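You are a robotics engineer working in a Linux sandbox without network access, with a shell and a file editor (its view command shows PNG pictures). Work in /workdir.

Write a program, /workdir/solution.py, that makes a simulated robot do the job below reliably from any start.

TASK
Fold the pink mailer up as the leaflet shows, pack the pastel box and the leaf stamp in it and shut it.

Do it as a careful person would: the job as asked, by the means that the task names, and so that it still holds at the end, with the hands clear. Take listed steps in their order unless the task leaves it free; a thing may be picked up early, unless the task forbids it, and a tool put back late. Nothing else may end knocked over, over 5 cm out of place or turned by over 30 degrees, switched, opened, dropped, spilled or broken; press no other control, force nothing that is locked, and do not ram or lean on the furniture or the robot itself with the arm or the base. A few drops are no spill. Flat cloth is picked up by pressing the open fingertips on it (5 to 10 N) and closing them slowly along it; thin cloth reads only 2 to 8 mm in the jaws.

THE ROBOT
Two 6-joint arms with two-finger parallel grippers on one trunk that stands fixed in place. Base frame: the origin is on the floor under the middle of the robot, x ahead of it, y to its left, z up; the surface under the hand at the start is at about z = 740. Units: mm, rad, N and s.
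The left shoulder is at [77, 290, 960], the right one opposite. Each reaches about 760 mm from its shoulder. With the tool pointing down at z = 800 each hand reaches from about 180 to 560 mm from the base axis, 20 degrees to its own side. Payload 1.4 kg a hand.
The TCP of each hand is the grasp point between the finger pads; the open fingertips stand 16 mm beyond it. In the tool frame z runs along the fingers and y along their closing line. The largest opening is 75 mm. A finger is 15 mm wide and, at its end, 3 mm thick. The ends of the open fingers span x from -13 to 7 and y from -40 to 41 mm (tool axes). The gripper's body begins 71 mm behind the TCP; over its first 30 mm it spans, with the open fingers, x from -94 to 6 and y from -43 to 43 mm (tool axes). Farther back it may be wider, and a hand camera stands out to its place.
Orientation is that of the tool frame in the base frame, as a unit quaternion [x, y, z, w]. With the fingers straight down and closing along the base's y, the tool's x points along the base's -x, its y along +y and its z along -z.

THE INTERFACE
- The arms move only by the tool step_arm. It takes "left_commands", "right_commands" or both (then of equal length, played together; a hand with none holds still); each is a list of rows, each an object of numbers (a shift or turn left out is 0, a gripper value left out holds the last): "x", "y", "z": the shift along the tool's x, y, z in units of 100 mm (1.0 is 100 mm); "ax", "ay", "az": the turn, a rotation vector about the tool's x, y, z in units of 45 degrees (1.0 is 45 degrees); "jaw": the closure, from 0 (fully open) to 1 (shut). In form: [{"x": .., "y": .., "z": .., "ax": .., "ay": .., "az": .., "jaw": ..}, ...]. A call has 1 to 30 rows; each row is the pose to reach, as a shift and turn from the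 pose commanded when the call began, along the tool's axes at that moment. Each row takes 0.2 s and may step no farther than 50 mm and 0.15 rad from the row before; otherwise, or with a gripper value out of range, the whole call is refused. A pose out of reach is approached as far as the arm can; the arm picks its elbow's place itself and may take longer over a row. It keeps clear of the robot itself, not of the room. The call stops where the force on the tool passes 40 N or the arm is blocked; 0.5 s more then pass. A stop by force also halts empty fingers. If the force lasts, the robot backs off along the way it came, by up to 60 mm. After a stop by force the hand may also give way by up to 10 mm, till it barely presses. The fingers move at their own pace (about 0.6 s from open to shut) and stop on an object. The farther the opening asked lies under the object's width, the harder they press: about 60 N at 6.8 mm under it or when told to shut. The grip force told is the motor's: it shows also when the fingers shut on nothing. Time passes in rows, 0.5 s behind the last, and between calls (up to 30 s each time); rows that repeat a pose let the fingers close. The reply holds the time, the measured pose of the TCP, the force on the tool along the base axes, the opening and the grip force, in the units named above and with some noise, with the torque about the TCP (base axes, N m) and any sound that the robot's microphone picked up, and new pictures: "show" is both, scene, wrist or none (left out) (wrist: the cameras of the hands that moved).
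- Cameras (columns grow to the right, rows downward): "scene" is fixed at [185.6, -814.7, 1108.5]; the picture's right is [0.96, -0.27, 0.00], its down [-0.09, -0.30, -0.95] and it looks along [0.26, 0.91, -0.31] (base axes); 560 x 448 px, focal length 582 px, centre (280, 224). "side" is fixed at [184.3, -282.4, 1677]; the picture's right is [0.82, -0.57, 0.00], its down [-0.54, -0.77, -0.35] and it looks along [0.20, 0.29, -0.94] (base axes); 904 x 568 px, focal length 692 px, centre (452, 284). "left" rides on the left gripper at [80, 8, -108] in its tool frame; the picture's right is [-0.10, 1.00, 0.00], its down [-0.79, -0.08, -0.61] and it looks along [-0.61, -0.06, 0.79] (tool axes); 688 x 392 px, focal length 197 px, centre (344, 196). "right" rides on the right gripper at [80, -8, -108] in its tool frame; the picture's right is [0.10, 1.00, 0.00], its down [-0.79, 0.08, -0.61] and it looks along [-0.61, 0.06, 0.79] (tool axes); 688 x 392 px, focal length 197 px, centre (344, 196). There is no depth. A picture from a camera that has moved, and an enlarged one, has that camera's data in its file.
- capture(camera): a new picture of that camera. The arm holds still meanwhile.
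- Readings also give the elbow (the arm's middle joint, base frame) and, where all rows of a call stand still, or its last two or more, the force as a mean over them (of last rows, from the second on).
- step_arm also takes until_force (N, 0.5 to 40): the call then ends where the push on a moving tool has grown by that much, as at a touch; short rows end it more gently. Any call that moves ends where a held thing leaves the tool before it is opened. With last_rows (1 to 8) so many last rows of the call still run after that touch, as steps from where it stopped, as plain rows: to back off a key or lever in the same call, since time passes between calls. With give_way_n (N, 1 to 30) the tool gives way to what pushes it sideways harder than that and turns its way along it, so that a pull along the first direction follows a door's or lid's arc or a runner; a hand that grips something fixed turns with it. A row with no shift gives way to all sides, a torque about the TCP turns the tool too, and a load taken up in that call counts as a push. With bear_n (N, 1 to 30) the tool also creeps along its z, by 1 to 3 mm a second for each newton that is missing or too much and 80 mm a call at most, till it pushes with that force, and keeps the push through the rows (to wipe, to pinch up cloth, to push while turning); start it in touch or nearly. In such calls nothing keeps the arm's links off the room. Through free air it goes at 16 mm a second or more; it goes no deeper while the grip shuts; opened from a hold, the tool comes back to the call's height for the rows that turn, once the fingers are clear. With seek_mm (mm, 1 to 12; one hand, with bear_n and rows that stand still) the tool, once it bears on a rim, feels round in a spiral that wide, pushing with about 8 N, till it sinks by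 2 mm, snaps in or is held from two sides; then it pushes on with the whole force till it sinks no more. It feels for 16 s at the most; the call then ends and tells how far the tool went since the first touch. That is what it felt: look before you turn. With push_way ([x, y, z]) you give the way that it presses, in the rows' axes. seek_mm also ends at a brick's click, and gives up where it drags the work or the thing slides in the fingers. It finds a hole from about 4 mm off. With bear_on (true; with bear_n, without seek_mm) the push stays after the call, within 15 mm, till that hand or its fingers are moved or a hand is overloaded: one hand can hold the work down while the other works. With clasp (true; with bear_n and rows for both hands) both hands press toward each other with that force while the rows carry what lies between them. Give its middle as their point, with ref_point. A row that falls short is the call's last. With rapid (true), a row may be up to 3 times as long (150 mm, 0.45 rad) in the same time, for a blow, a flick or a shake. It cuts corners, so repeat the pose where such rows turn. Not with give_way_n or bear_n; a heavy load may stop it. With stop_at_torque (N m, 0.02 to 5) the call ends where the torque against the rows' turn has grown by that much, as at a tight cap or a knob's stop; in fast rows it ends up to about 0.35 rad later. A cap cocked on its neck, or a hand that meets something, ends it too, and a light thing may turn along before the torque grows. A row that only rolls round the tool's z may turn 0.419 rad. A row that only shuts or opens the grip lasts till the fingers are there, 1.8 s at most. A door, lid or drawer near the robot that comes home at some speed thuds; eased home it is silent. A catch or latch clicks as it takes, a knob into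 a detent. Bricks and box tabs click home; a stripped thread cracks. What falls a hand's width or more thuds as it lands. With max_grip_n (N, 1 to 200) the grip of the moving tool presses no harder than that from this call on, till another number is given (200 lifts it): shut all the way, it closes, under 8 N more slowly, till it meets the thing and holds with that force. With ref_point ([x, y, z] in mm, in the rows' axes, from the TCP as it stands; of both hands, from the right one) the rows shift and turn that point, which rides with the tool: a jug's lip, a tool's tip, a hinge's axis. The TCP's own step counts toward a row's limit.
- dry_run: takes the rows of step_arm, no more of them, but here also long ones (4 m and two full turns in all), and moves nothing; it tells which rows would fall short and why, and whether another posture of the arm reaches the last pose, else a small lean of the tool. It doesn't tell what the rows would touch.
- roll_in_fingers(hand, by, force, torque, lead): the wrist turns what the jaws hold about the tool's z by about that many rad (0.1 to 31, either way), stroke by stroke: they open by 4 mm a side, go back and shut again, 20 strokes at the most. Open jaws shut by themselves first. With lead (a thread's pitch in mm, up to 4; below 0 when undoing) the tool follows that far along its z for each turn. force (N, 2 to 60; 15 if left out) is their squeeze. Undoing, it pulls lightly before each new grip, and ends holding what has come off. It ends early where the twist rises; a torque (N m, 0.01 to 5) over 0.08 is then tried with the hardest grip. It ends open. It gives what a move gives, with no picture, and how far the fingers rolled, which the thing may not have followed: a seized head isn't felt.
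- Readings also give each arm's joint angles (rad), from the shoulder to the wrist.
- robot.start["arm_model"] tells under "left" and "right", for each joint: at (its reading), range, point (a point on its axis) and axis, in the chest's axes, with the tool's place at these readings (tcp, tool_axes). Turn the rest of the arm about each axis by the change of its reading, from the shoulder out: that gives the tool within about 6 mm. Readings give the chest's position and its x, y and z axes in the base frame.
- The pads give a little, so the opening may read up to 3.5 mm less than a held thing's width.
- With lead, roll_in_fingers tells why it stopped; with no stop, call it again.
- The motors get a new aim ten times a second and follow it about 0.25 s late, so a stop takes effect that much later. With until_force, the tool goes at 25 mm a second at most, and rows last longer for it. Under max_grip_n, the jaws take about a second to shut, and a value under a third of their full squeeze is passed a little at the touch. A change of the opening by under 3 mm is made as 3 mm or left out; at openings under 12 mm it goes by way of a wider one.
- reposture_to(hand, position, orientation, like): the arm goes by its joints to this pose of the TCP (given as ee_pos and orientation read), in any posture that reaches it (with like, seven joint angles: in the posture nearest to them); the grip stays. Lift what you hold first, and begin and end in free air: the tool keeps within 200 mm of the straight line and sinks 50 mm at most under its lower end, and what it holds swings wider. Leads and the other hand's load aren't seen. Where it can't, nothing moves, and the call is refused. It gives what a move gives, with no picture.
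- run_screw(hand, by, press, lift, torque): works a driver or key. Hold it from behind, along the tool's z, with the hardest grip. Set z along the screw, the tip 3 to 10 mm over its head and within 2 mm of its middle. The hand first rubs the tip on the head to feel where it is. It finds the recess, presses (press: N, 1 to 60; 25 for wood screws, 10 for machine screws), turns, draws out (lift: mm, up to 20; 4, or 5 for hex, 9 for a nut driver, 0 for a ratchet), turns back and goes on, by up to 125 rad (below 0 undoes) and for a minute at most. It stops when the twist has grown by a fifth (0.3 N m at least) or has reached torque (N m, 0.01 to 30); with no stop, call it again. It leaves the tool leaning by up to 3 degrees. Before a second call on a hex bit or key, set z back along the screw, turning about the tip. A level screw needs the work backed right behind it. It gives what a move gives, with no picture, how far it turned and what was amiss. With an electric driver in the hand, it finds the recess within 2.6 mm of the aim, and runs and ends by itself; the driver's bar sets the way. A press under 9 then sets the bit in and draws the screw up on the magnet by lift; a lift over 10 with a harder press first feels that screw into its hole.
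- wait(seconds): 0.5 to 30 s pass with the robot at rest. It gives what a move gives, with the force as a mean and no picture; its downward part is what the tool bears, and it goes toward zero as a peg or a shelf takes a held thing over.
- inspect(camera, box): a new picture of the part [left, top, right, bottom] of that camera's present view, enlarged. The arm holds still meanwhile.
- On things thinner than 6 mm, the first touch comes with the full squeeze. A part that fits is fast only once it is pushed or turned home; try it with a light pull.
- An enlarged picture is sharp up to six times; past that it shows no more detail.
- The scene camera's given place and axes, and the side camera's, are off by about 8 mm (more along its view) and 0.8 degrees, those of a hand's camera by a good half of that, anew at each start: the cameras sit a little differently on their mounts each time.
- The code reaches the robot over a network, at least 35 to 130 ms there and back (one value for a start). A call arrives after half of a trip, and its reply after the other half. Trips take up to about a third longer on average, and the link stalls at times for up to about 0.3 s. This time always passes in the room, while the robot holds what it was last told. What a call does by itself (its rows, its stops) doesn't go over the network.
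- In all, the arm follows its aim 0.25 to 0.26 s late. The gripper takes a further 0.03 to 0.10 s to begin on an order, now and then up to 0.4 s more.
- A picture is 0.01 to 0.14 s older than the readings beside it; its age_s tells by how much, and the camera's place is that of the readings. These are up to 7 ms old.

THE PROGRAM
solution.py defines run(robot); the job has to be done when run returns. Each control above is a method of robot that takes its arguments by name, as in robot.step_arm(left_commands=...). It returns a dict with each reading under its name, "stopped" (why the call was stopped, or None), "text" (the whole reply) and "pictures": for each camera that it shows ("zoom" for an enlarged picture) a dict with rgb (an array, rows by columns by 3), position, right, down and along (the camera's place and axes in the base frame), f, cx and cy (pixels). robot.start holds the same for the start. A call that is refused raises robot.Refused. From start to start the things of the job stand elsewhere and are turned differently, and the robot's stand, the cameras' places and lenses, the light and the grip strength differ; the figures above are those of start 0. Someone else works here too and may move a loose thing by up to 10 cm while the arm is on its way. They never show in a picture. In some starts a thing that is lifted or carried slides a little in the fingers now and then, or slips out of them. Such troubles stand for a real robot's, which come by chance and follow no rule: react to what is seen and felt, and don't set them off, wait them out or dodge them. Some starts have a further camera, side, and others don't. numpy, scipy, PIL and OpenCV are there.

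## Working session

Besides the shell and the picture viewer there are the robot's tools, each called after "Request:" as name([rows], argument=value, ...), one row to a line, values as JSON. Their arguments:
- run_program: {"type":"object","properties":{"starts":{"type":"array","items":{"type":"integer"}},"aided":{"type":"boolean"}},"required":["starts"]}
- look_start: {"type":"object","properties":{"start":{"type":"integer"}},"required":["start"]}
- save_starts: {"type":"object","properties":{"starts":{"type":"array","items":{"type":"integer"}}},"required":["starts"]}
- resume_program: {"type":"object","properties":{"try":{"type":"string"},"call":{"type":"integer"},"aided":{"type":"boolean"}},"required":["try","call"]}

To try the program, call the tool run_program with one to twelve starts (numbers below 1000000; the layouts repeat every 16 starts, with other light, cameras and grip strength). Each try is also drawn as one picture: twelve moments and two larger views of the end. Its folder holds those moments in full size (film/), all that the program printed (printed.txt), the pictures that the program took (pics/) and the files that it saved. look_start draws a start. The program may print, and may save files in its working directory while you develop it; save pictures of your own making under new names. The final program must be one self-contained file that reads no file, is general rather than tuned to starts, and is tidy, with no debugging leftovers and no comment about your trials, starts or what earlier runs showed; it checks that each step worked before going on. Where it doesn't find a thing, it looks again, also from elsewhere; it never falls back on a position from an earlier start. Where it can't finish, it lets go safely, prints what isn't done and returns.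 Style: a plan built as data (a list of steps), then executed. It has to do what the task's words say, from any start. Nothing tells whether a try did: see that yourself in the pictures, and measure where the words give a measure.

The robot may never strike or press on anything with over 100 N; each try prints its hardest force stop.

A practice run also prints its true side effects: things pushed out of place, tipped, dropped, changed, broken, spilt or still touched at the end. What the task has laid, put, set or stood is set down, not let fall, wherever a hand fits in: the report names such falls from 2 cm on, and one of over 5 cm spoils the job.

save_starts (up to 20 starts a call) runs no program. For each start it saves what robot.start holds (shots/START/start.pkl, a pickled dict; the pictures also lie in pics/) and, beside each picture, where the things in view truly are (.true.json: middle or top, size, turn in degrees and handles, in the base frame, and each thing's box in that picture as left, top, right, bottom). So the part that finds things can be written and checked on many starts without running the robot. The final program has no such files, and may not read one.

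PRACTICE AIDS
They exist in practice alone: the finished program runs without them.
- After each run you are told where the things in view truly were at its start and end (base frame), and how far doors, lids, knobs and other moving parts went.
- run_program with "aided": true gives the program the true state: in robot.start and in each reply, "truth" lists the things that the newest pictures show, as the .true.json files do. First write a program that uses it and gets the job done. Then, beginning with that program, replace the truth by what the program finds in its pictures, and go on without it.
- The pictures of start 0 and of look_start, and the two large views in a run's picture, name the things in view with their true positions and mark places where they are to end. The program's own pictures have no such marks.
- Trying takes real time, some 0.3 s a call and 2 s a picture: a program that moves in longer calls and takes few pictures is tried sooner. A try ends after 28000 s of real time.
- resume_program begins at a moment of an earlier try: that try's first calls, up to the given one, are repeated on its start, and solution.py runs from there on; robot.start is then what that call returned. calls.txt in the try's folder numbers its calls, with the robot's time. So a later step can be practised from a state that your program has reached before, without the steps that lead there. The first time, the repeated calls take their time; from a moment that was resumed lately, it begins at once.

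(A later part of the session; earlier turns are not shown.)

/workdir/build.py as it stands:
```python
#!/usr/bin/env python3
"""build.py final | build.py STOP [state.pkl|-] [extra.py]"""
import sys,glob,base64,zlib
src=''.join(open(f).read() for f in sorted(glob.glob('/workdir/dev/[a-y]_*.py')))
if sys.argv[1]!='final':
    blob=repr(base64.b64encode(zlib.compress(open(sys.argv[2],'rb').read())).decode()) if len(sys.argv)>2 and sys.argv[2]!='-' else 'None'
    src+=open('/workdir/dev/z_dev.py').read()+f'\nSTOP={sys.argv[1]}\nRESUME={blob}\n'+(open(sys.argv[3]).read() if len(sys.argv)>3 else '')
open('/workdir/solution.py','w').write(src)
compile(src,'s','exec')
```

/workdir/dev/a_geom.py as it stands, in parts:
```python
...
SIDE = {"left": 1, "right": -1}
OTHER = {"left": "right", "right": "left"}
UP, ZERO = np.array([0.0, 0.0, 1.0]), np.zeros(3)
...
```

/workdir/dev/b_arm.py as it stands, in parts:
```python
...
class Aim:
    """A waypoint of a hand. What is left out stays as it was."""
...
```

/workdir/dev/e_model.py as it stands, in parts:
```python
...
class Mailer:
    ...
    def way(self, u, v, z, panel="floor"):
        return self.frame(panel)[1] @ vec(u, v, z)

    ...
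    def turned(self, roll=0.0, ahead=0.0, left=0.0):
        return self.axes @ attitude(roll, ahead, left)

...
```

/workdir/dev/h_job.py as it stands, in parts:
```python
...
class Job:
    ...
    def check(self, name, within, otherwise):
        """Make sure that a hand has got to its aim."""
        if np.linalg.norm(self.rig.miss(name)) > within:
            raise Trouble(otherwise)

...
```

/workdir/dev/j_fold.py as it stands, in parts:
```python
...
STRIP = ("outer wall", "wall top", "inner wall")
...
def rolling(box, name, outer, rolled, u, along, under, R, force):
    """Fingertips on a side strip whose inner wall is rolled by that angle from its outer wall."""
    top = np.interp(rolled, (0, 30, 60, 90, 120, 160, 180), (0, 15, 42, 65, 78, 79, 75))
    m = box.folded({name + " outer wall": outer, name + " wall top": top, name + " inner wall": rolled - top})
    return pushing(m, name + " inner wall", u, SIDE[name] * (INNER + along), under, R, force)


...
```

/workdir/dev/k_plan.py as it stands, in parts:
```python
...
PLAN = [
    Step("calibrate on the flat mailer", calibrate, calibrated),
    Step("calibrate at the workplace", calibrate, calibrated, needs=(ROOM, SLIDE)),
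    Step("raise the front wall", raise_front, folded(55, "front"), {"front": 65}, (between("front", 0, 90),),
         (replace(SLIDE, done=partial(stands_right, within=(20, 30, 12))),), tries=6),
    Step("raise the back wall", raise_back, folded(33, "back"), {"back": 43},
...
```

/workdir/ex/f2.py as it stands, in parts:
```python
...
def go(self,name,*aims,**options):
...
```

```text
truly, at the end (base frame, mm): pink mailer middle [388.0, 3.0, 741.0], turned -89.0 degrees; pastel box middle [503.0, 308.0, 749.0], turned 92.0 degrees; pink mailer inside top [392.0, 3.0, 743.0], turned -89.0 degrees; leaf stamp middle [397.0, -360.0, 749.0], turned 2.0 degrees; pink mailer left inner wall middle [384.0, 169.0, 781.0], turned to 39.8 degrees (shut 90.0, open 0.0); pink mailer left wall top middle [385.0, 155.0, 752.0], turned to 21.3 degrees (shut 90.0, open 0.0); pink mailer right inner wall middle [392.0, -182.0, 743.0], turned to -0.0 degrees (shut 90.0, open 0.0); pink mailer left lid wing middle [457.0, 104.0, 851.0], turned to -0.0 degrees (shut 90.0, open 0.0); pink mailer right lid wing middle [461.0, -94.0, 851.0], turned to 0.7 degrees (shut 90.0, open 0.0); pink mailer left front ear middle [338.0, 108.0, 772.0], turned to 24.7 degrees (shut 90.0, open 0.0); pink mailer right wall top middle [391.0, -149.0, 742.0], turned to 1.3 degrees (shut 90.0, open 0.0); pink mailer right front ear middle [355.0, -83.0, 774.0], turned to 87.0 degrees (shut 90.0, open 0.0); pink mailer left outer wall middle [385.0, 122.0, 746.0], turned to 7.9 degrees (shut 90.0, open 0.0); pink mailer right outer wall middle [391.0, -116.0, 742.0], turned to 0.1 degrees (shut 90.0, open 0.0); pink mailer left back ear middle [421.0, 91.0, 774.0], turned to 84.9 degrees (shut 90.0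, open 0.0); pink mailer right back ear middle [424.0, -83.0, 774.0], turned to 85.2 degrees (shut 90.0, open 0.0)
truly, parts that move: pink mailer right front ear turns from 90 (shut) to 0 (open) degrees: -0 at the start, -27.1 to 157.1 on the way, 87 at the end; pink mailer left wall top turns from 90 (shut) to 0 (open) degrees: -0 at the start, -10.2 to 107 on the way, 21.3 at the end; pink mailer left inner wall turns from 90 (shut) to 0 (open) degrees: -0 at the start, -0 to 117.8 on the way, 39.8 at the end; pink mailer left outer wall turns from 90 (shut) to 0 (open) degrees: -0 at the start, -0.2 to 90.3 on the way, 7.9 at the end; pink mailer left front ear turns from 90 (shut) to 0 (open) degrees: -0 at the start, -27.1 to 156.3 on the way, 24.7 at the end; pink mailer right wall top turns from 90 (shut) to 0 (open) degrees: -0 at the start, -0 to 1.4 on the way, 1.3 at the end; pink mailer right outer wall turns from 90 (shut) to 0 (open) degrees: -0 at the start, -0.2 to 1.4 on the way, 0.1 at the end; pink mailer right inner wall turns from 90 (shut) to 0 (open) degrees: -0 at the start, -0.1 to -0 on the way, -0 at the end
roll the left side wall over its ears: injected
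roll the left side wall over its ears: injected
roll the left side wall over its ears: the fingers have missed the side strip
roll the left side wall over its ears: the fingers have missed the side strip

start 112: the program ran to its end; ended at 958 s after 418 calls; force stops 0; side effects: swap box left front ear is still touched; picture: runs/082_start112/film.png
truly, at the start (base frame, mm): pink mailer middle [389.0, -2.0, 741.0], turned -70.0 degrees; pastel box middle [403.0, 214.0, 749.0], turned 124.0 degrees; pink mailer inside top [392.0, 0.0, 743.0], turned -70.0 degrees; leaf stamp middle [378.0, -318.0, 749.0], turned -18.0 degrees; pink mailer right front ear middle [350.0, -130.0, 741.0], turned to -0.0 degrees (shut 90.0, open 0.0); pink mailer right wall top middle [441.0, -145.0, 741.0], turned to -0.0 degrees (shut 90.0, open 0.0); pink mailer right outer wall middle [430.0, -113.0, 741.0], turned to -0.0 degrees (shut 90.0, open 0.0); pink mailer right inner wall middle [453.0, -176.0, 741.0], turned to -0.0 degrees (shut 90.0, open 0.0); pink mailer front wall middle [312.0, -30.0, 741.0], turned to 0.0 degrees (shut 90.0, open 0.0); pink mailer right back ear middle [501.0, -75.0, 741.0], turned to 0.0 degrees (shut 90.0, open 0.0); pink mailer back wall middle [466.0, 27.0, 741.0], turned to -0.0 degrees (shut 90.0, open 0.0); pink mailer left front ear middle [276.0, 72.0, 741.0], turned to -0.0 degrees (shut 90.0, open 0.0); pink mailer right lid wing middle [575.0, -39.0, 741.0], turned to 0.0 degrees (shut 90.0, open 0.0); pink mailer left outer wall middle [348.0, 110.0, 741.0], turned to -0.0 degrees (shut 90.0, open 0.0); pink mailer lid middle [541.0, 54.0, 741.0], turned to -0.0 degrees (shut 90.0, open 0.0); pink mailer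 left back ear middle [427.0, 127.0, 741.0], turned to 0.0 degrees (shut 90.0, open 0.0)
truly, at the end (base frame, mm): pink mailer middle [398.0, -282.0, 831.0], turned -72.0 degrees; pastel box middle [508.0, 262.0, 749.0], turned 90.0 degrees; pink mailer inside top [402.0, -281.0, 830.0], turned -72.0 degrees; leaf stamp middle [415.0, -362.0, 749.0], turned 1.0 degrees; pink mailer left front ear middle [353.0, -199.0, 885.0], turned to 74.1 degrees (shut 90.0, open 0.0); pink mailer left outer wall middle [363.0, -169.0, 829.0], turned to 4.9 degrees (shut 90.0, open 0.0); pink mailer left back ear middle [418.0, -184.0, 833.0], turned to 85.4 degrees (shut 90.0, open 0.0); pink mailer left wall top middle [355.0, -137.0, 832.0], turned to 40.9 degrees (shut 90.0, open 0.0); pink mailer left inner wall middle [371.0, -124.0, 857.0], turned to 36.1 degrees (shut 90.0, open 0.0); pink mailer front wall middle [361.0, -292.0, 892.0], turned to 59.1 degrees (shut 90.0, open 0.0); pink mailer back wall middle [460.0, -263.0, 820.0], turned to 76.3 degrees (shut 90.0, open 0.0); pink mailer left lid wing middle [487.0, -147.0, 868.0], turned to 0.4 degrees (shut 90.0, open 0.0); pink mailer lid middle [518.0, -242.0, 871.0], turned to 0.1 degrees (shut 90.0, open 0.0); pink mailer right front ear middle [409.0, -367.0, 891.0], turned to 87.3 degrees (shut 90.0, open 0.0); pink mailer right back ear middle [471.0, -348.0, 839.0], turned to 87.5 degrees (shut 90.0, open 0.0); pink mailer right outer wall middle [435.0, -395.0, 835.0], turned to 0.9 degrees (shut 90.0, open 0.0)
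truly, parts that move: pink mailer right front ear turns from 90 (shut) to 0 (open) degrees: -0 at the start, -26.6 to 157.5 on the way, 87.3 at the end; pink mailer right wall top turns from 90 (shut) to 0 (open) degrees: -0 at the start, -0 to 1.7 on the way, 1.3 at the end; pink mailer right outer wall turns from 90 (shut) to 0 (open) degrees: -0 at the start, -0.2 to 1.9 on the way, 0.9 at the end; pink mailer right inner wall turns from 90 (shut) to 0 (open) degrees: -0 at the start, -0 to -0 on the way, -0 at the end; pink mailer front wall turns from 90 (shut) to 0 (open) degrees: 0 at the start, 0 to 147.8 on the way, 59.1 at the end; pink mailer right back ear turns from 90 (shut) to 0 (open) degrees: 0 at the start, -27.8 to 158 on the way, 87.5 at the end; pink mailer back wall turns from 90 (shut) to 0 (open) degrees: -0 at the start, -0.1 to 148.3 on the way, 76.3 at the end; pink mailer left front ear turns from 90 (shut) to 0 (open) degrees: -0 at the start, -26.6 to 156.9 on the way, 74.1 at the end
roll the left side wall over its ears: injected
roll the left side wall over its ears: stopped in row 7 (right hand): the arm was blocked (hand on something outside); the commanded pose is now the measured one

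start 113: the program ran to its end; ended at 1154 s after 480 calls; force stops 0; side effects: none; picture: runs/082_start113/film.png
truly, at the start (base frame, mm): pink mailer middle [324.0, -104.0, 741.0], turned -112.0 degrees; pastel box middle [292.0, 233.0, 749.0], turned -56.0 degrees; pink mailer inside top [327.0, -105.0, 743.0], turned -112.0 degrees; leaf stamp middle [366.0, -348.0, 749.0], turned -19.0 degrees; pink mailer left front ear middle [290.0, 27.0, 741.0], turned to -0.0 degrees (shut 90.0, open 0.0); pink mailer left outer wall middle [369.0, 6.0, 741.0], turned to -0.0 degrees (shut 90.0, open 0.0); pink mailer left wall top middle [382.0, 38.0, 741.0], turned to -0.0 degrees (shut 90.0, open 0.0); pink mailer front wall middle [248.0, -72.0, 741.0], turned to 0.0 degrees (shut 90.0, open 0.0); pink mailer left inner wall middle [395.0, 68.0, 741.0], turned to -0.0 degrees (shut 90.0, open 0.0); pink mailer right back ear middle [357.0, -234.0, 741.0], turned to 0.0 degrees (shut 90.0, open 0.0); pink mailer right outer wall middle [278.0, -214.0, 741.0], turned to -0.0 degrees (shut 90.0, open 0.0); pink mailer right wall top middle [265.0, -245.0, 741.0], turned to -0.0 degrees (shut 90.0, open 0.0); pink mailer right inner wall middle [253.0, -275.0, 741.0], turned to -0.0 degrees (shut 90.0, open 0.0); pink mailer left back ear middle [439.0, -35.0, 741.0], turned to 0.0 degrees (shut 90.0, open 0.0); pink mailer right lid wing middle [436.0, -257.0, 741.0], turned to 0.0 degrees (shut 90.0, open 0.0); pink mailer back wall middle [400.0, -135.0, 741.0], turned to -0.0 degrees (shut 90.0, open 0.0)
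truly, at the end (base frame, mm): pink mailer middle [396.0, -1.0, 741.0], turned -90.0 degrees; pastel box middle [517.0, 275.0, 749.0], turned -90.0 degrees; pink mailer inside top [400.0, -1.0, 743.0], turned -90.0 degrees; leaf stamp middle [366.0, -348.0, 749.0], turned -19.0 degrees; pink mailer left inner wall middle [397.0, 164.0, 793.0], turned to 1.1 degrees (shut 90.0, open 0.0); pink mailer left wall top middle [397.0, 146.0, 765.0], turned to 36.2 degrees (shut 90.0, open 0.0); pink mailer right inner wall middle [396.0, -187.0, 743.0], turned to -0.0 degrees (shut 90.0, open 0.0); pink mailer left lid wing middle [463.0, 98.0, 851.0], turned to 0.7 degrees (shut 90.0, open 0.0); pink mailer right lid wing middle [463.0, -101.0, 851.0], turned to 0.2 degrees (shut 90.0, open 0.0); pink mailer left front ear middle [347.0, 102.0, 774.0], turned to 37.8 degrees (shut 90.0, open 0.0); pink mailer right wall top middle [396.0, -154.0, 742.0], turned to 1.2 degrees (shut 90.0, open 0.0); pink mailer left outer wall middle [397.0, 116.0, 752.0], turned to 19.9 degrees (shut 90.0, open 0.0); pink mailer right front ear middle [354.0, -88.0, 777.0], turned to 86.2 degrees (shut 90.0, open 0.0); pink mailer right outer wall middle [396.0, -120.0, 742.0], turned to 0.1 degrees (shut 90.0, open 0.0); pink mailer left back ear middle [430.0, 86.0, 773.0], turned to 84.6 degrees (shut 90.0, open 0.0); pink mailer right back ear middle [429.0, -88.0, 773.0], turned to 84.8 degrees (shut 90.0, open 0.0)
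truly, parts that move: pink mailer left front ear turns from 90 (shut) to 0 (open) degrees: -0 at the start, -14.7 to 158.1 on the way, 37.8 at the end; pink mailer left outer wall turns from 90 (shut) to 0 (open) degrees: -0 at the start, -0.2 to 90.3 on the way, 19.9 at the end; pink mailer left wall top turns from 90 (shut) to 0 (open) degrees: -0 at the start, -0 to 139.3 on the way, 36.2 at the end; pink mailer front wall turns from 90 (shut) to 0 (open) degrees: 0 at the start, 0 to 143.5 on the way, 67.2 at the end; pink mailer left inner wall turns from 90 (shut) to 0 (open) degrees: -0 at the start, -3.6 to 12.6 on the way, 1.1 at the end; pink mailer right back ear turns from 90 (shut) to 0 (open) degrees: 0 at the start, -40.5 to 153.4 on the way, 84.8 at the end; pink mailer right outer wall turns from 90 (shut) to 0 (open) degrees: -0 at the start, -0.2 to 1.6 on the way, 0.1 at the end; pink mailer right wall top turns from 90 (shut) to 0 (open) degrees: -0 at the start, -0.3 to 1.5 on the way, 1.2 at the end
raise the back wall: injected
roll the left side wall over its ears: injected
roll the left side wall over its ears: the fingers have missed the side strip
roll the left side wall over its ears: the fingers have missed the side strip
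roll the left side wall over its ears: the fingers have missed the side strip

start 114: the program ran to its end; ended at 1114 s after 450 calls; force stops 0; side effects: none; picture: runs/082_start114/film.png
truly, at the start (base frame, mm): pink mailer middle [435.0, -46.0, 741.0], turned -65.0 degrees; pastel box middle [500.0, 301.0, 749.0], turned -116.0 degrees; pink mailer inside top [439.0, -45.0, 743.0], turned -65.0 degrees; leaf stamp middle [542.0, -297.0, 749.0], turned -4.0 degrees; yellow t-shirt middle [522.0, -573.0, 762.0], its own corners (two of the hem, then the upper outer ends) [[471.0, -580.0, 745.0], [490.0, -571.0, 742.0], [560.0, -630.0, 741.0], [438.0, -495.0, 741.0]], the middle of its top edge [570.0, -529.0, 742.0], 22% lying open; pink mailer left inner wall middle [358.0, 123.0, 741.0], turned to -0.0 degrees (shut 90.0, open 0.0); pink mailer left wall top middle [371.0, 93.0, 741.0], turned to -0.0 degrees (shut 90.0, open 0.0); pink mailer right front ear middle [406.0, -178.0, 741.0], turned to -0.0 degrees (shut 90.0, open 0.0); pink mailer right inner wall middle [512.0, -215.0, 741.0], turned to -0.0 degrees (shut 90.0, open 0.0)
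truly, at the end (base frame, mm): pink mailer middle [400.0, -33.0, 741.0], turned -90.0 degrees; pastel box middle [513.0, 299.0, 749.0], turned 89.0 degrees; pink mailer inside top [404.0, -33.0, 743.0], turned -90.0 degrees; leaf stamp middle [542.0, -297.0, 749.0], turned -4.0 degrees; pink mailer left inner wall middle [399.0, 124.0, 797.0], turned to 1.4 degrees (shut 90.0, open 0.0); pink mailer left wall top middle [399.0, 114.0, 765.0], turned to 51.1 degrees (shut 90.0, open 0.0); pink mailer left lid wing middle [466.0, 67.0, 851.0], turned to 0.9 degrees (shut 90.0, open 0.0); pink mailer right inner wall middle [400.0, -218.0, 742.0], turned to -0.1 degrees (shut 90.0, open 0.0); pink mailer right lid wing middle [467.0, -132.0, 851.0], turned to 0.8 degrees (shut 90.0, open 0.0); pink mailer right wall top middle [400.0, -186.0, 742.0], turned to 1.0 degrees (shut 90.0, open 0.0); pink mailer left front ear middle [361.0, 61.0, 775.0], turned to 67.1 degrees (shut 90.0, open 0.0); pink mailer left outer wall middle [399.0, 85.0, 752.0], turned to 19.7 degrees (shut 90.0, open 0.0); pink mailer right front ear middle [364.0, -119.0, 775.0], turned to 86.7 degrees (shut 90.0, open 0.0); pink mailer right outer wall middle [400.0, -152.0, 741.0], turned to 0.0 degrees (shut 90.0, open 0.0); pink mailer left back ear middle [433.0, 55.0, 773.0], turned to 84.2 degrees (shut 90.0, open 0.0); pink mailer right back ear middle [433.0, -119.0, 773.0], turned to 85.9 degrees (shut 90.0, open 0.0)
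truly, parts that move: pink mailer left inner wall turns from 90 (shut) to 0 (open) degrees: -0 at the start, -1.4 to 12.5 on the way, 1.4 at the end; pink mailer left wall top turns from 90 (shut) to 0 (open) degrees: -0 at the start, -0 to 139.6 on the way, 51.1 at the end; pink mailer right front ear turns from 90 (shut) to 0 (open) degrees: -0 at the start, -28.1 to 156.4 on the way, 86.7 at the end; pink mailer right inner wall turns from 90 (shut) to 0 (open) degrees: -0 at the start, -0.1 to -0 on the way, -0.1 at the end; pink mailer right wall top turns from 90 (shut) to 0 (open) degrees: -0 at the start, -0 to 1.7 on the way, 1 at the end; pink mailer front wall turns from 90 (shut) to 0 (open) degrees: 0 at the start, 0 to 148.7 on the way, 76.6 at the end; pink mailer right outer wall turns from 90 (shut) to 0 (open) degrees: -0 at the start, -0.2 to 1.4 on the way, 0 at the end; pink mailer left outer wall turns from 90 (shut) to 0 (open) degrees: -0 at the start, -0.3 to 90.3 on the way, 19.7 at the end
roll the left side wall over its ears: injected
roll the left side wall over its ears: the fingers have missed the side strip
roll the left side wall over its ears: the fingers have missed the side strip
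roll the left side wall over its ears: the side wall has sprung back

start 115: the program ran to its end; ended at 1079 s after 460 calls; force stops 0; side effects: swap box right front ear is still touched; swap box front is still touched; picture: runs/082_start115/film.png
truly, at the start (base frame, mm): pink mailer middle [375.0, -65.0, 741.0], turned -95.0 degrees; pastel box middle [371.0, 290.0, 749.0], turned -29.0 degrees; pink mailer inside top [379.0, -66.0, 743.0], turned -95.0 degrees; leaf stamp middle [412.0, -328.0, 749.0], turned -77.0 degrees; pink mailer left front ear middle [303.0, 48.0, 741.0], turned to -0.0 degrees (shut 90.0, open 0.0); pink mailer left inner wall middle [389.0, 120.0, 741.0], turned to -0.0 degrees (shut 90.0, open 0.0); pink mailer left wall top middle [387.0, 87.0, 741.0], turned to -0.0 degrees (shut 90.0, open 0.0); pink mailer left outer wall middle [384.0, 53.0, 741.0], turned to -0.0 degrees (shut 90.0, open 0.0); pink mailer right wall top middle [363.0, -218.0, 741.0], turned to -0.0 degrees (shut 90.0, open 0.0); pink mailer right outer wall middle [365.0, -184.0, 741.0], turned to -0.0 degrees (shut 90.0, open 0.0); pink mailer right inner wall middle [360.0, -251.0, 741.0], turned to -0.0 degrees (shut 90.0, open 0.0); pink mailer right front ear middle [286.0, -166.0, 741.0], turned to -0.0 degrees (shut 90.0, open 0.0); pink mailer right back ear middle [447.0, -179.0, 741.0], turned to 0.0 degrees (shut 90.0, open 0.0); pink mailer left back ear middle [463.0, 35.0, 741.0], turned to 0.0 degrees (shut 90.0, open 0.0); pink mailer front wall middle [293.0, -59.0, 741.0], turned to 0.0 degrees (shut 90.0, open 0.0); pink mailer back wall middle [457.0, -72.0, 741.0], turned to -0.0 degrees (shut 90.0, open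 0.0)
truly, at the end (base frame, mm): pink mailer middle [398.0, 290.0, 867.0], turned -93.0 degrees; pastel box middle [491.0, 365.0, 749.0], turned 0.0 degrees; pink mailer inside top [402.0, 290.0, 867.0], turned -93.0 degrees; leaf stamp middle [411.0, -368.0, 749.0], turned -179.0 degrees; pink mailer right front ear middle [371.0, 190.0, 885.0], turned to 62.6 degrees (shut 90.0, open 0.0); pink mailer right outer wall middle [393.0, 173.0, 847.0], turned to 11.7 degrees (shut 90.0, open 0.0); pink mailer right back ear middle [430.0, 200.0, 866.0], turned to 85.5 degrees (shut 90.0, open 0.0); pink mailer right wall top middle [394.0, 140.0, 849.0], turned to 46.4 degrees (shut 90.0, open 0.0); pink mailer right inner wall middle [404.0, 129.0, 878.0], turned to 26.8 degrees (shut 90.0, open 0.0); pink mailer front wall middle [357.0, 283.0, 911.0], turned to 87.4 degrees (shut 90.0, open 0.0); pink mailer right lid wing middle [478.0, 170.0, 931.0], turned to -0.7 degrees (shut 90.0, open 0.0); pink mailer back wall middle [456.0, 284.0, 878.0], turned to 89.4 degrees (shut 90.0, open 0.0); pink mailer lid middle [483.0, 267.0, 952.0], turned to 0.2 degrees (shut 90.0, open 0.0); pink mailer left inner wall middle [412.0, 363.0, 913.0], turned to 96.5 degrees (shut 90.0, open 0.0); pink mailer left front ear middle [383.0, 366.0, 922.0], turned to 89.4 degrees (shut 90.0, open 0.0); pink mailer left wall top middle [422.0, 360.0, 941.0], turned to 82.8 degrees (shut 90.0, open 0.0)
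truly, parts that move: pink mailer left front ear turns from 90 (shut) to 0 (open) degrees: -0 at the start, -29.1 to 160.2 on the way, 89.4 at the end; pink mailer left inner wall turns from 90 (shut) to 0 (open) degrees: -0 at the start, -0 to 110.8 on the way, 96.5 at the end; pink mailer left wall top turns from 90 (shut) to 0 (open) degrees: -0 at the start, -0 to 99.1 on the way, 82.8 at the end; pink mailer left outer wall turns from 90 (shut) to 0 (open) degrees: -0 at the start, -0.2 to 90.4 on the way, 89.6 at the end; pink mailer right wall top turns from 90 (shut) to 0 (open) degrees: -0 at the start, -9.9 to 98.4 on the way, 46.4 at the end; pink mailer right outer wall turns from 90 (shut) to 0 (open) degrees: -0 at the start, -0.2 to 89.3 on the way, 11.7 at the end; pink mailer right inner wall turns from 90 (shut) to 0 (open) degrees: -0 at the start, -0 to 62.1 on the way, 26.8 at the end; pink mailer right front ear turns from 90 (shut) to 0 (open) degrees: -0 at the start, -29.1 to 156 on the way, 62.6 at the end
raise the back wall: injected
roll the right side wall over its ears: injected
roll the right side wall over its ears: stopped in row 3 (left hand): the arm was blocked (hand on something outside); the commanded pose is now the measured one

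start 118: the program ran to its end; ended at 1035 s after 422 calls; force stops 0; side effects: swap box left front ear is still touched; swap box front is still touched; picture: runs/082_start118/film.png
truly, at the start (base frame, mm): pink mailer middle [271.0, -161.0, 741.0], turned -129.0 degrees; pastel box middle [322.0, 187.0, 749.0], turned -80.0 degrees; pink mailer inside top [274.0, -164.0, 743.0], turned -129.0 degrees; leaf stamp middle [374.0, -430.0, 749.0], turned -163.0 degrees; pink mailer left front ear middle [274.0, -27.0, 741.0], turned to -0.0 degrees (shut 90.0, open 0.0); pink mailer right lid wing middle [336.0, -340.0, 741.0], turned to 0.0 degrees (shut 90.0, open 0.0); pink mailer right back ear middle [267.0, -296.0, 741.0], turned to 0.0 degrees (shut 90.0, open 0.0); pink mailer left outer wall middle [345.0, -68.0, 741.0], turned to -0.0 degrees (shut 90.0, open 0.0); pink mailer left wall top middle [366.0, -42.0, 741.0], turned to -0.0 degrees (shut 90.0, open 0.0); pink mailer front wall middle [207.0, -110.0, 741.0], turned to 0.0 degrees (shut 90.0, open 0.0); pink mailer left inner wall middle [386.0, -16.0, 741.0], turned to -0.0 degrees (shut 90.0, open 0.0); pink mailer lid middle [398.0, -262.0, 741.0], turned to -0.0 degrees (shut 90.0, open 0.0); pink mailer back wall middle [335.0, -212.0, 741.0], turned to -0.0 degrees (shut 90.0, open 0.0); pink mailer right outer wall middle [196.0, -254.0, 741.0], turned to -0.0 degrees (shut 90.0, open 0.0); pink mailer right wall top middle [175.0, -281.0, 741.0], turned to -0.0 degrees (shut 90.0, open 0.0); pink mailer right inner wall middle [155.0, -307.0, 741.0], turned to -0.0 degrees (shut 90.0, open 0.0)
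truly, at the end (base frame, mm): pink mailer middle [387.0, -293.0, 844.0], turned -80.0 degrees; pastel box middle [499.0, 241.0, 749.0], turned -89.0 degrees; pink mailer inside top [391.0, -293.0, 843.0], turned -80.0 degrees; leaf stamp middle [374.0, -430.0, 749.0], turned -163.0 degrees; pink mailer left front ear middle [355.0, -196.0, 888.0], turned to 65.2 degrees (shut 90.0, open 0.0); pink mailer left outer wall middle [373.0, -177.0, 835.0], turned to 19.8 degrees (shut 90.0, open 0.0); pink mailer left inner wall middle [398.0, -143.0, 867.0], turned to 1.4 degrees (shut 90.0, open 0.0); pink mailer left wall top middle [377.0, -146.0, 842.0], turned to 75.8 degrees (shut 90.0, open 0.0); pink mailer left back ear middle [420.0, -200.0, 834.0], turned to 85.5 degrees (shut 90.0, open 0.0); pink mailer front wall middle [351.0, -290.0, 906.0], turned to 60.5 degrees (shut 90.0, open 0.0); pink mailer back wall middle [450.0, -285.0, 830.0], turned to 77.5 degrees (shut 90.0, open 0.0); pink mailer left lid wing middle [495.0, -170.0, 865.0], turned to 0.1 degrees (shut 90.0, open 0.0); pink mailer lid middle [511.0, -267.0, 879.0], turned to 0.3 degrees (shut 90.0, open 0.0); pink mailer right front ear middle [387.0, -371.0, 914.0], turned to 86.4 degrees (shut 90.0, open 0.0); pink mailer right back ear middle [449.0, -369.0, 860.0], turned to 86.4 degrees (shut 90.0, open 0.0); pink mailer right outer wall middle [406.0, -410.0, 862.0], turned to 0.2 degrees (shut 90.0, open 0.0)
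truly, parts that move: pink mailer left front ear turns from 90 (shut) to 0 (open) degrees: -0 at the start, -31.1 to 157 on the way, 65.2 at the end; pink mailer right lid wing turns from 90 (shut) to 0 (open) degrees: 0 at the start, 0 to 0.5 on the way, 0.4 at the end; pink mailer right back ear turns from 90 (shut) to 0 (open) degrees: 0 at the start, -29.2 to 156.2 on the way, 86.4 at the end; pink mailer left outer wall turns from 90 (shut) to 0 (open) degrees: -0 at the start, -0.2 to 90.4 on the way, 19.8 at the end; pink mailer left wall top turns from 90 (shut) to 0 (open) degrees: -0 at the start, -0 to 130.2 on the way, 75.8 at the end; pink mailer front wall turns from 90 (shut) to 0 (open) degrees: 0 at the start, 0 to 149.4 on the way, 60.5 at the end; pink mailer left inner wall turns from 90 (shut) to 0 (open) degrees: -0 at the start, -1.6 to 12.9 on the way, 1.4 at the end; pink mailer lid turns from 90 (shut) to 0 (open) degrees: -0 at the start, -0 to 1.2 on the way, 0.3 at the end
roll the left side wall over its ears: injected
roll the left side wall over its ears: the side wall has sprung back
roll the left side wall over its ears: stopped in row 7 (right hand): the arm was blocked (hand on something outside); the commanded pose is now the measured one

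start 119: the program ran to its end; ended at 1114 s after 461 calls; force stops 0; side effects: none; picture: runs/082_start119/film.png
truly, at the start (base frame, mm): pink mailer middle [358.0, -120.0, 741.0], turned -117.0 degrees; pastel box middle [412.0, 232.0, 749.0], turned 66.0 degrees; pink mailer inside top [362.0, -122.0, 743.0], turned -117.0 degrees; leaf stamp middle [380.0, -402.0, 749.0], turned -27.0 degrees; pink mailer left front ear middle [336.0, 13.0, 741.0], turned to -0.0 degrees (shut 90.0, open 0.0); pink mailer front wall middle [286.0, -82.0, 741.0], turned to 0.0 degrees (shut 90.0, open 0.0); pink mailer left outer wall middle [413.0, -14.0, 741.0], turned to -0.0 degrees (shut 90.0, open 0.0); pink mailer left wall top middle [428.0, 16.0, 741.0], turned to -0.0 degrees (shut 90.0, open 0.0); pink mailer left inner wall middle [444.0, 45.0, 741.0], turned to -0.0 degrees (shut 90.0, open 0.0); pink mailer right inner wall middle [272.0, -285.0, 741.0], turned to -0.0 degrees (shut 90.0, open 0.0); pink mailer right wall top middle [288.0, -255.0, 741.0], turned to -0.0 degrees (shut 90.0, open 0.0); pink mailer right back ear middle [380.0, -252.0, 741.0], turned to 0.0 degrees (shut 90.0, open 0.0); pink mailer right outer wall middle [303.0, -225.0, 741.0], turned to -0.0 degrees (shut 90.0, open 0.0); pink mailer right lid wing middle [456.0, -283.0, 741.0], turned to 0.0 degrees (shut 90.0, open 0.0); pink mailer right front ear middle [237.0, -178.0, 741.0], turned to -0.0 degrees (shut 90.0, open 0.0); pink mailer left back ear middle [479.0, -62.0, 741.0], turned to 0.0 degrees (shut 90.0, open 0.0)
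truly, at the end (base frame, mm): pink mailer middle [437.0, 8.0, 793.0], turned -103.0 degrees; pastel box middle [531.0, 260.0, 749.0], turned 89.0 degrees; pink mailer inside top [438.0, 8.0, 789.0], turned -103.0 degrees; leaf stamp middle [380.0, -402.0, 749.0], turned -27.0 degrees; pink mailer right inner wall middle [433.0, -163.0, 793.0], turned to -1.4 degrees (shut 90.0, open 0.0); pink mailer right wall top middle [409.0, -140.0, 793.0], turned to 58.1 degrees (shut 90.0, open 0.0); pink mailer right front ear middle [440.0, -103.0, 847.0], turned to -3.4 degrees (shut 90.0, open 0.0); pink mailer right outer wall middle [411.0, -108.0, 793.0], turned to 2.9 degrees (shut 90.0, open 0.0); pink mailer left front ear middle [485.0, 84.0, 823.0], turned to 89.4 degrees (shut 90.0, open 0.0); pink mailer left outer wall middle [487.0, 87.0, 793.0], turned to 89.5 degrees (shut 90.0, open 0.0); pink mailer left inner wall middle [486.0, 80.0, 793.0], turned to 89.1 degrees (shut 90.0, open 0.0); pink mailer left back ear middle [485.0, 84.0, 764.0], turned to 89.4 degrees (shut 90.0, open 0.0); pink mailer right back ear middle [446.0, -83.0, 764.0], turned to 86.2 degrees (shut 90.0, open 0.0); pink mailer left wall top middle [516.0, 77.0, 794.0], turned to 90.3 degrees (shut 90.0, open 0.0); pink mailer front wall middle [466.0, 1.0, 846.0], turned to 88.5 degrees (shut 90.0, open 0.0); pink mailer right lid wing middle [523.0, -114.0, 742.0], turned to -0.3 degrees (shut 90.0, open 0.0)
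truly, parts that move: pink mailer left front ear turns from 90 (shut) to 0 (open) degrees: -0 at the start, -27.7 to 155.7 on the way, 89.4 at the end; pink mailer front wall turns from 90 (shut) to 0 (open) degrees: 0 at the start, 0 to 148.2 on the way, 88.5 at the end; pink mailer left outer wall turns from 90 (shut) to 0 (open) degrees: -0 at the start, -0.2 to 90.5 on the way, 89.5 at the end; pink mailer left wall top turns from 90 (shut) to 0 (open) degrees: -0 at the start, -0 to 99.2 on the way, 90.3 at the end; pink mailer left inner wall turns from 90 (shut) to 0 (open) degrees: -0 at the start, -0.1 to 121.7 on the way, 89.1 at the end; pink mailer right inner wall turns from 90 (shut) to 0 (open) degrees: -0 at the start, -4.8 to 12.7 on the way, -1.4 at the end; pink mailer right wall top turns from 90 (shut) to 0 (open) degrees: -0 at the start, -0 to 131.8 on the way, 58.1 at the end; pink mailer right back ear turns from 90 (shut) to 0 (open) degrees: 0 at the start, -27.8 to 155.1 on the way, 86.2 at the end
roll the left side wall over its ears: injected
roll the right side wall over its ears: injected
```

```bash
cd /workdir; for s in 108 111; do echo == $s; awk '/INJECTED \((9|10)/{n++} n==1{print; c++} c>34{exit}' runs/082_start$s/log.txt | grep -v "lift_strip\|park\|let_go" | cut -c1-150 | sed -E 's/  +/ /g'; done
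```

```text
== 108
[303] INJECTED (9, 'roll_wall', 1, 'abort', 0)
[303] TROUBLE injected
[312] LOOK 406,6,-4 err [7.9 3. 0.1] F=87-0 B=86+2 lfe=89-4 lbe=86+8 lo=47-1 lt=43-4 li=2+6 rfe=88-4 5s
[312]903s STEP 9 flatten the left side strip
[313] hold_strip 3 | R -9,-143,3 m -4,-2,-3 f 0,-1,-19 w67.6 F27
[314] flatten_strip 10 | L -13,35,52 m -1,0,-2 f 0,0,1
[315] flatten_strip 11 lt=0 li=-0 lo=-0 | L -20,181,6 m -8,-9,1 f 3,1,-13
[317] flatten_strip 14 lt=13 lo=11 | L -10,214,73 m 2,-1,3 f 0,0,-1
[323] LOOK 405,6,-4 err [7.4 2.6 0.1] F=87-0 B=86+0 lfe=89-5 lbe=86+8 lo=11-0 lt=13-6 li=-2+7 rfe=88-4 4s
[323]961s STEP 9 roll the left side wall over its ears
[325] hold_floor 3 | R 2,-36,8 m -3,-3,0 f 1,1,-18 w20.8 F20
[333] GLANCE lo=24 true 22
[334] bend_strip 6 lt=17 li=-1 lo=11 | L -16,204,9 m 0,0,1 f 0,0,0
[335] bend_strip 7 lt=92 li=14 lo=73 lbe=88 | L -18,64,65 m -2,4,-5 f 1,-2,-4
[336] roll_wall 7 M399,3,-4,0 lbe=90 | R -10,31,85 m 0,-1,-1 f 0,0,0
[337] roll_wall 9 | R -17,28,45 m -7,-6,-11 f 0,-1,1
[338] roll_wall 10 M408,-21,-6,0 lt=120 li=8 lo=22 lbe=87 F=87 | L -5,86,53 m 3,-6,8 f 0,0,-1
[339] roll_wall 15 lfe=84 lo=20 F=84 | R -7,61,27 m -1,1,3 f 1,4,-4 w22.2
[340] seat_wall 12 lfe=80 lo=17 F=81 B=85 | R 1,37,5 m 0,-6,-1 f 2,3,-19 w21.8 F24
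[341] seat_wall 13 lfe=82 lt=139 lo=1 | L -2,90,32 m 4,-2,4 f 0,-1,-1
[342] squeeze 1 li=6 lo=4 | R 0,44,8 m -1,1,3 f 1,12,-18 w21.6 F27 | L -3,80,41 m 3,-12,13 f 0,-9,-3
[343] spread 1 lfe=75 lt=135 lo=-0 F=76 | R 2,34,7 m 3,-14,-2 f 2,16,-23 w37.2 F31
[344] squeeze 1 lfe=73 lt=133 | R 3,23,1 m 3,-22,-8 f 4,8,-29 w42.8 F31 | L 0,87,43 m 6,-5,15 f 2,-4,-8
[345] seat_wall 17 lfe=63 lt=100 li=2 lo=32 F=70 | L -27,83,75 m 5,6,1 f 0,-3,-1
[346] seat_wall 20 lt=111 li=6 lo=24 | L -29,85,58 m 3,8,-9 f 0,-3,-24 F28
[347] seat_wall 21 lfe=80 lt=143 li=2 lo=-0 F=74 | R 2,24,1 m 1,-19,-7 f 3,6,-26 w39.6 F27
== 111
[326] INJECTED (9, 'seat_wall', 2, 'abort', 0)
[326] TROUBLE injected
[331] recover 14 M401,17,-5,0 lt=58 li=33 F=86 | R -24,-39,101 m 1,1,1 f 0,0,0
[336] LOOK 404,12,-6 err [ 2.9 -4.5 -0.8] F=86-1 B=87-0 lfe=88-4 lbe=86+6 lo=52-0 lt=58-10 li=33+16 rfe=88-4 4s
[336]957s STEP 9 draw the mailer to its workplace
[337] grip_front 7 | R -56,-44,41 m -1,0,-1 f 0,0,0 w32.0
[338] grip_front 8 F=90 B=86 | R -53,-44,42 m -1,0,0 f 0,0,1 w2.6
[339] drag_mailer 7 M395,5,1,1 F=88 | R -53,-62,43 m 0,0,1 f 0,0,0 w2.6
[344] LOOK 397,0,0 err [ 3.4 -5. -1. ] F=88-1 lfe=88-4 lbe=85+6 lt=58-10 li=33+15 rfe=88-3 3s
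[344]984s STEP 9 flatten the left side strip
[345] hold_strip 3 | R -12,-145,1 m -7,-4,-5 f 0,0,-20 w67.8 F23
[346] flatten_strip 10 | L -14,37,53 m -2,2,-1 f 0,0,0
[347] flatten_strip 11 lt=-10 li=9 lo=1 | L -18,182,6 m -6,-8,1 f 2,1,-10
[349] flatten_strip 14 lt=4 li=19 lo=12 | L -11,215,72 m 1,0,2 f 0,0,-1
[355] LOOK 397,0,0 err [ 2.4 -5. -0.9] F=88-1 B=84-0 lfe=88-4 lbe=85+5 lo=12-3 lt=4+16 li=19-12 rfe=88-3 4s
[355]1042s STEP 9 roll the left side wall over its ears
[357] hold_floor 3 | R -2,-35,5 m -7,-2,-3 f 1,0,-16 w22.1 F20
[365] GLANCE lo=24 true 20
[366] bend_strip 6 lt=6 li=20 lo=12 | L -18,202,10 m -2,-2,2 f 0,1,1
[367] bend_strip 7 lt=65 li=50 lo=61 lbe=98 | L -17,61,67 m -1,0,-3 f -1,1,-1
[368] roll_wall 7 | R -10,31,86 m 0,-1,0 f 0,1,0
[369] roll_wall 9 | R -19,27,45 m -9,-7,-11 f 0,0,1
[370] roll_wall 10 M400,-4,1,0 lt=86 li=52 lo=21 lbe=89 | L -8,85,53 m 0,-7,8 f 0,0,-1
[371] roll_wall 15 | R -10,67,27 m -4,8,3 f 0,0,0 w22.4
[372] seat_wall 12 lfe=89 F=84 | R -6,47,4 m -7,3,-2 f 2,0,-16 w21.8 F18
```

```bash
cd /workdir
cat > ex/g1.py <<'EOF'
def bend_strip(job, name):
    def at(outer, rolled, along, tilt, force=1.0, under=2.5):
        R = job.box.turned(0, 20, -SIDE[name] * tilt)
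        return rolling(job.box, name, outer, rolled, -18, along, under, R, force)
    b,s=job.box,SIDE[name]
    first = at(0, 0, 85, 52, 0, -8)
    job.go(name, Aim(first.p + 20 * UP, first.R, 0, ZERO, 0), first, at(0, 0, 48, 52, 0, -8), speed=10)
    job.go(name, at(25, 10, 45, 52), at(45, 10, 25, 52), at(65, 5, 0, 50), at(90, 0, -16, 48, 4), speed=8)
    job.go(name, at(90, 12, 2, 46, 4), at(90, 40, 6, 46, 5), speed=5)
    last=at(90, 88, 11, 46, 7)
    job.go(name, at(90, 66, 8, 46, 6), replace(last,push=last.push+b.way(0,-s*2,0)), speed=4, hold=3)
def roll_wall(job, name):
    b, s, far = job.box, SIDE[name], OTHER[name]
    def at(angle, along=48, force=2.4, u=-6):
        return rolling(b, name, 90, angle, u, along, 2.5, b.turned(s * 8, 32, s * 30), force)
    first = at(70, 28, 0, -2)
    job.go(far, Aim(push=ZERO), Aim(job.arms[far].aim.p + b.way(-15, -s * 9, 55)),
           Aim(b.at(-22, -s * 40, 100), first.R, 0), Aim(first.p + 15 * UP))
    held=at(100, 24, 4, -2)
    job.go(far, first, replace(held,push=held.push+b.way(0,-s*2,0)), speed=4, hold=1)
    job.go(name, Aim(b.at(-16, s * 80, 74), push=ZERO), Aim(b.at(-14, s * 101, 74), b.turned(0, 20, -s * 48)), Aim(b.at(-10, s * 101, 52)),
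           Aim(b.at(-8, s * 92, 45), push=b.way(0, -s * 2.5, 0)), speed=11)
    job.check(name, 11, "the side wall has sprung back")
    job.way_back[far] = [Aim(gap=0, finger=0), Aim(b.at(-22, s * 12, 50)), Aim(b.at(-25, -s * 40, 100))]
    job.go(far, at(108,36), at(122,46), at(140), *[replace(at(angle, 46), gap=22, finger=s) for angle in (145, 156)], speed=6)
PLAN[9]=replace(PLAN[9],tries=1,needs=())
_lift=lift_strip
def lift_strip(job,name):
    if sum(job.box.folds[f"{name} {p}"] for p in STRIP)<20: _lift(job,name)
EOF
ls runs/082_start111/st_*k9*; ./build.py 9 runs/082_start111/st_355_k9.pkl ex/g1.py
./op 'roll_wall (9|10) ' 079 200 | sed -E 's/.*roll_wall ([0-9]+).*\| ([LR]) ([-0-9,]+) m ([-0-9,]+).*/\1 \2 \4/' | sort | awk '{k=$1" "$2; a[k]=a[k]" "$3} END{for(k in a)print k":"a[k]}'; ./op 'passed its limit' 082 200; grep -B3 -A3 'passed its limit' runs/082_start110/log.txt | cut -c1-150 | head -8
```

```text
runs/082_start111/st_309_k9.pkl
runs/082_start111/st_336_k9.pkl
runs/082_start111/st_344_k9.pkl
runs/082_start111/st_355_k9.pkl
runs/082_start111/st_382_k9.pkl
runs/082_start111/st_393_k9.pkl
runs/082_start111/st_432_k9.pkl
runs/082_start111/st_440_k9.pkl
runs/082_start111/st_453_k9.pkl
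runs/082_start111/st_464_k9.pkl
9 L: -1,1,-4 -2,-1,-1 -2,0,-1 -2,0,-2 -2,1,-3 -2,2,-4 -3,2,-4 -3,2,-4 -4,3,-7 0,0,-3 0,0,-4 3,0,-1
10 R: -1,1,-1 -1,1,0 -1,1,1 0,1,-1 0,1,0 0,1,1 0,2,1 0,3,1 1,0,-1 1,1,1 1,1,2 2,1,1
9 R: -1,-1,-2 -1,-2,-3 -2,-1,-3 -2,0,-3 -3,-1,-3 -3,-1,-3 -3,-1,-4 -3,-2,-4 -3,-2,-4 -3,-2,-6 -5,-2,-5 -5,-3,-5
10 L: -1,-1,0 -1,-1,1 -1,-2,0 -2,-1,0 -2,-1,2 -3,-1,1 -3,-2,1 0,-1,0 1,-1,1 1,-2,1 2,0,1 2,0,1
108 [351] TEXT stopped in row 7 (right hand): the force on the tool passed its limit at 40 N (the readings are from after the stop); the commanded pose is now the measured one
110 [319] TEXT stopped in row 4 (right hand): the force on the tool passed its limit at 40 N (the readings are from after the stop); the commanded pose is now the measured one
110 [319] TROUBLE stopped in row 4 (right hand): the force on the tool passed its limit at 40 N (the readings are from after the stop); the commanded pose is now the measured one
[316]   hold_strip 3 F=50 | L -9,145,2 m -4,4,-4 f 0,0,-20 w68.0 F24
[317]   set_front 11  | R -94,-52,20 m -2,-2,0 f 0,0,-1
[318]   set_front 12 M425,-11,-1,0 F=113 | R -34,-54,35 m -7,-4,-3 f 4,0,-3
[319] TEXT stopped in row 4 (right hand): the force on the tool passed its limit at 40 N (the readings are from after the stop); the commanded pose is
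[319]   set_front 13 M453,-10,5,0 F=60 | R -47,-74,3 m -29,-24,-28 f 6,1,-5
[319] TROUBLE stopped in row 4 (right hand): the force on the tool passed its limit at 40 N (the readings are from after the stop); the commanded pose
[321]   park 11 M455,-10,5,0 F=54 | R -14,-201,129 m 1,0,-1 f 0,0,1
[328] LOOK 448,-6,5 err [-7.5  4.1 -0.1] F=54-0 B=79+1 lfe=1+2 rfe=1+1 2s
```

Request:
resume_program(try="082_start111", call=355, aided=true)

```text
start 111: the program ran to its end; ended at 941 s after 25 calls; force stops 0; side effects: none; picture: runs/083_start111/film.png
truly, at the start (base frame, mm): pink mailer middle [387.0, -31.0, 741.0], turned -69.0 degrees; pastel box middle [442.0, 305.0, 749.0], turned -114.0 degrees; pink mailer inside top [391.0, -30.0, 743.0], turned -69.0 degrees; leaf stamp middle [400.0, -322.0, 749.0], turned -44.0 degrees; pink mailer right front ear middle [351.0, -161.0, 741.0], turned to -0.0 degrees (shut 90.0, open 0.0); pink mailer left wall top middle [332.0, 111.0, 741.0], turned to -0.0 degrees (shut 90.0, open 0.0); pink mailer left inner wall middle [320.0, 142.0, 741.0], turned to -0.0 degrees (shut 90.0, open 0.0); pink mailer left outer wall middle [344.0, 80.0, 741.0], turned to -0.0 degrees (shut 90.0, open 0.0); pink mailer left front ear middle [273.0, 40.0, 741.0], turned to -0.0 degrees (shut 90.0, open 0.0); pink mailer right wall top middle [442.0, -174.0, 741.0], turned to -0.0 degrees (shut 90.0, open 0.0); pink mailer right outer wall middle [430.0, -142.0, 741.0], turned to -0.0 degrees (shut 90.0, open 0.0); pink mailer right inner wall middle [454.0, -205.0, 741.0], turned to -0.0 degrees (shut 90.0, open 0.0); pink mailer left back ear middle [424.0, 98.0, 741.0], turned to 0.0 degrees (shut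 90.0, open 0.0); pink mailer front wall middle [311.0, -61.0, 741.0], turned to 0.0 degrees (shut 90.0, open 0.0); pink mailer right back ear middle [501.0, -103.0, 741.0], turned to 0.0 degrees (shut 90.0, open 0.0); pink mailer left lid wing middle [503.0, 120.0, 741.0], turned to 0.0 degrees (shut 90.0, open 0.0)
truly, at the end (base frame, mm): pink mailer middle [398.0, 2.0, 741.0], turned -91.0 degrees; pastel box middle [503.0, 308.0, 749.0], turned 92.0 degrees; pink mailer inside top [402.0, 2.0, 743.0], turned -91.0 degrees; leaf stamp middle [397.0, -360.0, 749.0], turned 2.0 degrees; pink mailer right lid wing middle [451.0, -98.0, 852.0], turned to 0.9 degrees (shut 90.0, open 0.0); pink mailer right inner wall middle [396.0, -184.0, 742.0], turned to -0.1 degrees (shut 90.0, open 0.0); pink mailer left lid wing middle [454.0, 100.0, 852.0], turned to -0.0 degrees (shut 90.0, open 0.0); pink mailer right wall top middle [396.0, -151.0, 742.0], turned to 1.0 degrees (shut 90.0, open 0.0); pink mailer left wall top middle [400.0, 87.0, 802.0], turned to 93.3 degrees (shut 90.0, open 0.0); pink mailer right front ear middle [368.0, -84.0, 771.0], turned to 87.6 degrees (shut 90.0, open 0.0); pink mailer right outer wall middle [397.0, -117.0, 742.0], turned to 0.1 degrees (shut 90.0, open 0.0); pink mailer left front ear middle [370.0, 87.0, 771.0], turned to 89.4 degrees (shut 90.0, open 0.0); pink mailer left outer wall middle [400.0, 90.0, 772.0], turned to 89.5 degrees (shut 90.0, open 0.0); pink mailer right back ear middle [427.0, -85.0, 771.0], turned to 85.7 degrees (shut 90.0, open 0.0); pink mailer left inner wall middle [400.0, 83.0, 772.0], turned to 86.0 degrees (shut 90.0, open 0.0); pink mailer left back ear middle [429.0, 87.0, 771.0], turned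 to 89.4 degrees (shut 90.0, open 0.0)
truly, parts that move: pink mailer right front ear turns from 90 (shut) to 0 (open) degrees: -0 at the start, -27.1 to 157.1 on the way, 87.6 at the end; pink mailer left wall top turns from 90 (shut) to 0 (open) degrees: -0 at the start, -10.2 to 99.3 on the way, 93.3 at the end; pink mailer left inner wall turns from 90 (shut) to 0 (open) degrees: -0 at the start, -0 to 112.1 on the way, 86 at the end; pink mailer left outer wall turns from 90 (shut) to 0 (open) degrees: -0 at the start, -0.2 to 90.9 on the way, 89.5 at the end; pink mailer left front ear turns from 90 (shut) to 0 (open) degrees: -0 at the start, -27.1 to 156.3 on the way, 89.4 at the end; pink mailer right wall top turns from 90 (shut) to 0 (open) degrees: -0 at the start, -0 to 1.4 on the way, 1 at the end; pink mailer right outer wall turns from 90 (shut) to 0 (open) degrees: -0 at the start, -0.2 to 1.4 on the way, 0.1 at the end; pink mailer right inner wall turns from 90 (shut) to 0 (open) degrees: -0 at the start, -0.1 to -0 on the way, -0.1 at the end
```

```bash
cd /workdir; grep -E "bend_strip|roll_wall|TEXT|LOOK|END" runs/083_start111/log.txt | cut -c1-130 | sed -E 's/  +/ /g'; grep -E "STEP|LOOK|TROUBLE|INJ" runs/082_start110/log.txt | sed -n '8,22p' | cut -c1-130 | sed -E 's/  +/ /g'
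```

```text
[358] bend_strip 6 | L -18,203,9 m 0,-1,1 f 0,1,1
[359] bend_strip 7 lt=51 li=26 lo=91 lfe=104 lbe=96 | L -20,85,68 m -2,-7,15 f 2,-6,-7
[360] bend_strip 8 lt=29 lfe=90 lbe=90 | L -21,79,76 m -3,-5,0 f 0,-1,-2
[361] bend_strip 10 lt=74 li=46 lo=84 lbe=88 | L -23,70,60 m -5,-2,-10 f -1,2,-2
[362] roll_wall 5 | R -2,57,95 m 0,-1,0 f 1,1,-1
[363] roll_wall 8 lt=73 li=53 | R -12,43,46 m -10,-14,-19 f 0,-1,-1
[364] roll_wall 9 M395,-2,1,0 lt=78 li=51 lo=86 | L -8,88,46 m 0,-4,1 f 0,-1,1
[365] roll_wall 13 M396,0,0,0 lt=93 li=70 lo=89 lbe=90 | R -9,59,21 m -3,-1,-2 f 0,1,0 w21.8
[372] TEXT heard: click
[380] LOOK 402,-3,-2 err [ 3.7 -4.9 -1.1] F=88-1 B=89-0 lfe=89-6 lo=90+1 lt=93-2 li=86+3 rfe=88-3 2s
[380] END ok 68s
[105]293s STEP 1 calibrate at the workplace
[166] LOOK 313,-40,-25 err [-6.9 2.8 0.3] 3s
[169] LOOK 313,-40,-25 err [-6.9 3. 0.2] 2s
[169]441s STEP 2 raise the front wall
[187] LOOK 307,-39,-24 err [-6.8 3.3 -0. ] F=4-2 4s
[187]483s STEP 2 raise the front wall
[216] LOOK 320,-39,-24 err [-7.4 3. 0.2] F=71+0 2s
[216]548s STEP 3 make room
[226] LOOK 319,-39,-24 err [-7.7 3.2 0.2] 2s
[226]574s STEP 3 draw the mailer to its workplace
[235] LOOK 305,3,-2 err [-6.7 4.2 -0.2] F=71-0 2s
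[235]596s STEP 3 raise the back wall
[240] INJECTED (3, 'raise_back', 3, 'abort', 0)
[240] TROUBLE injected
[252] LOOK 307,4,-4 err [-7.3 3.4 -0.3] F=43+0 B=49-3 3s
```

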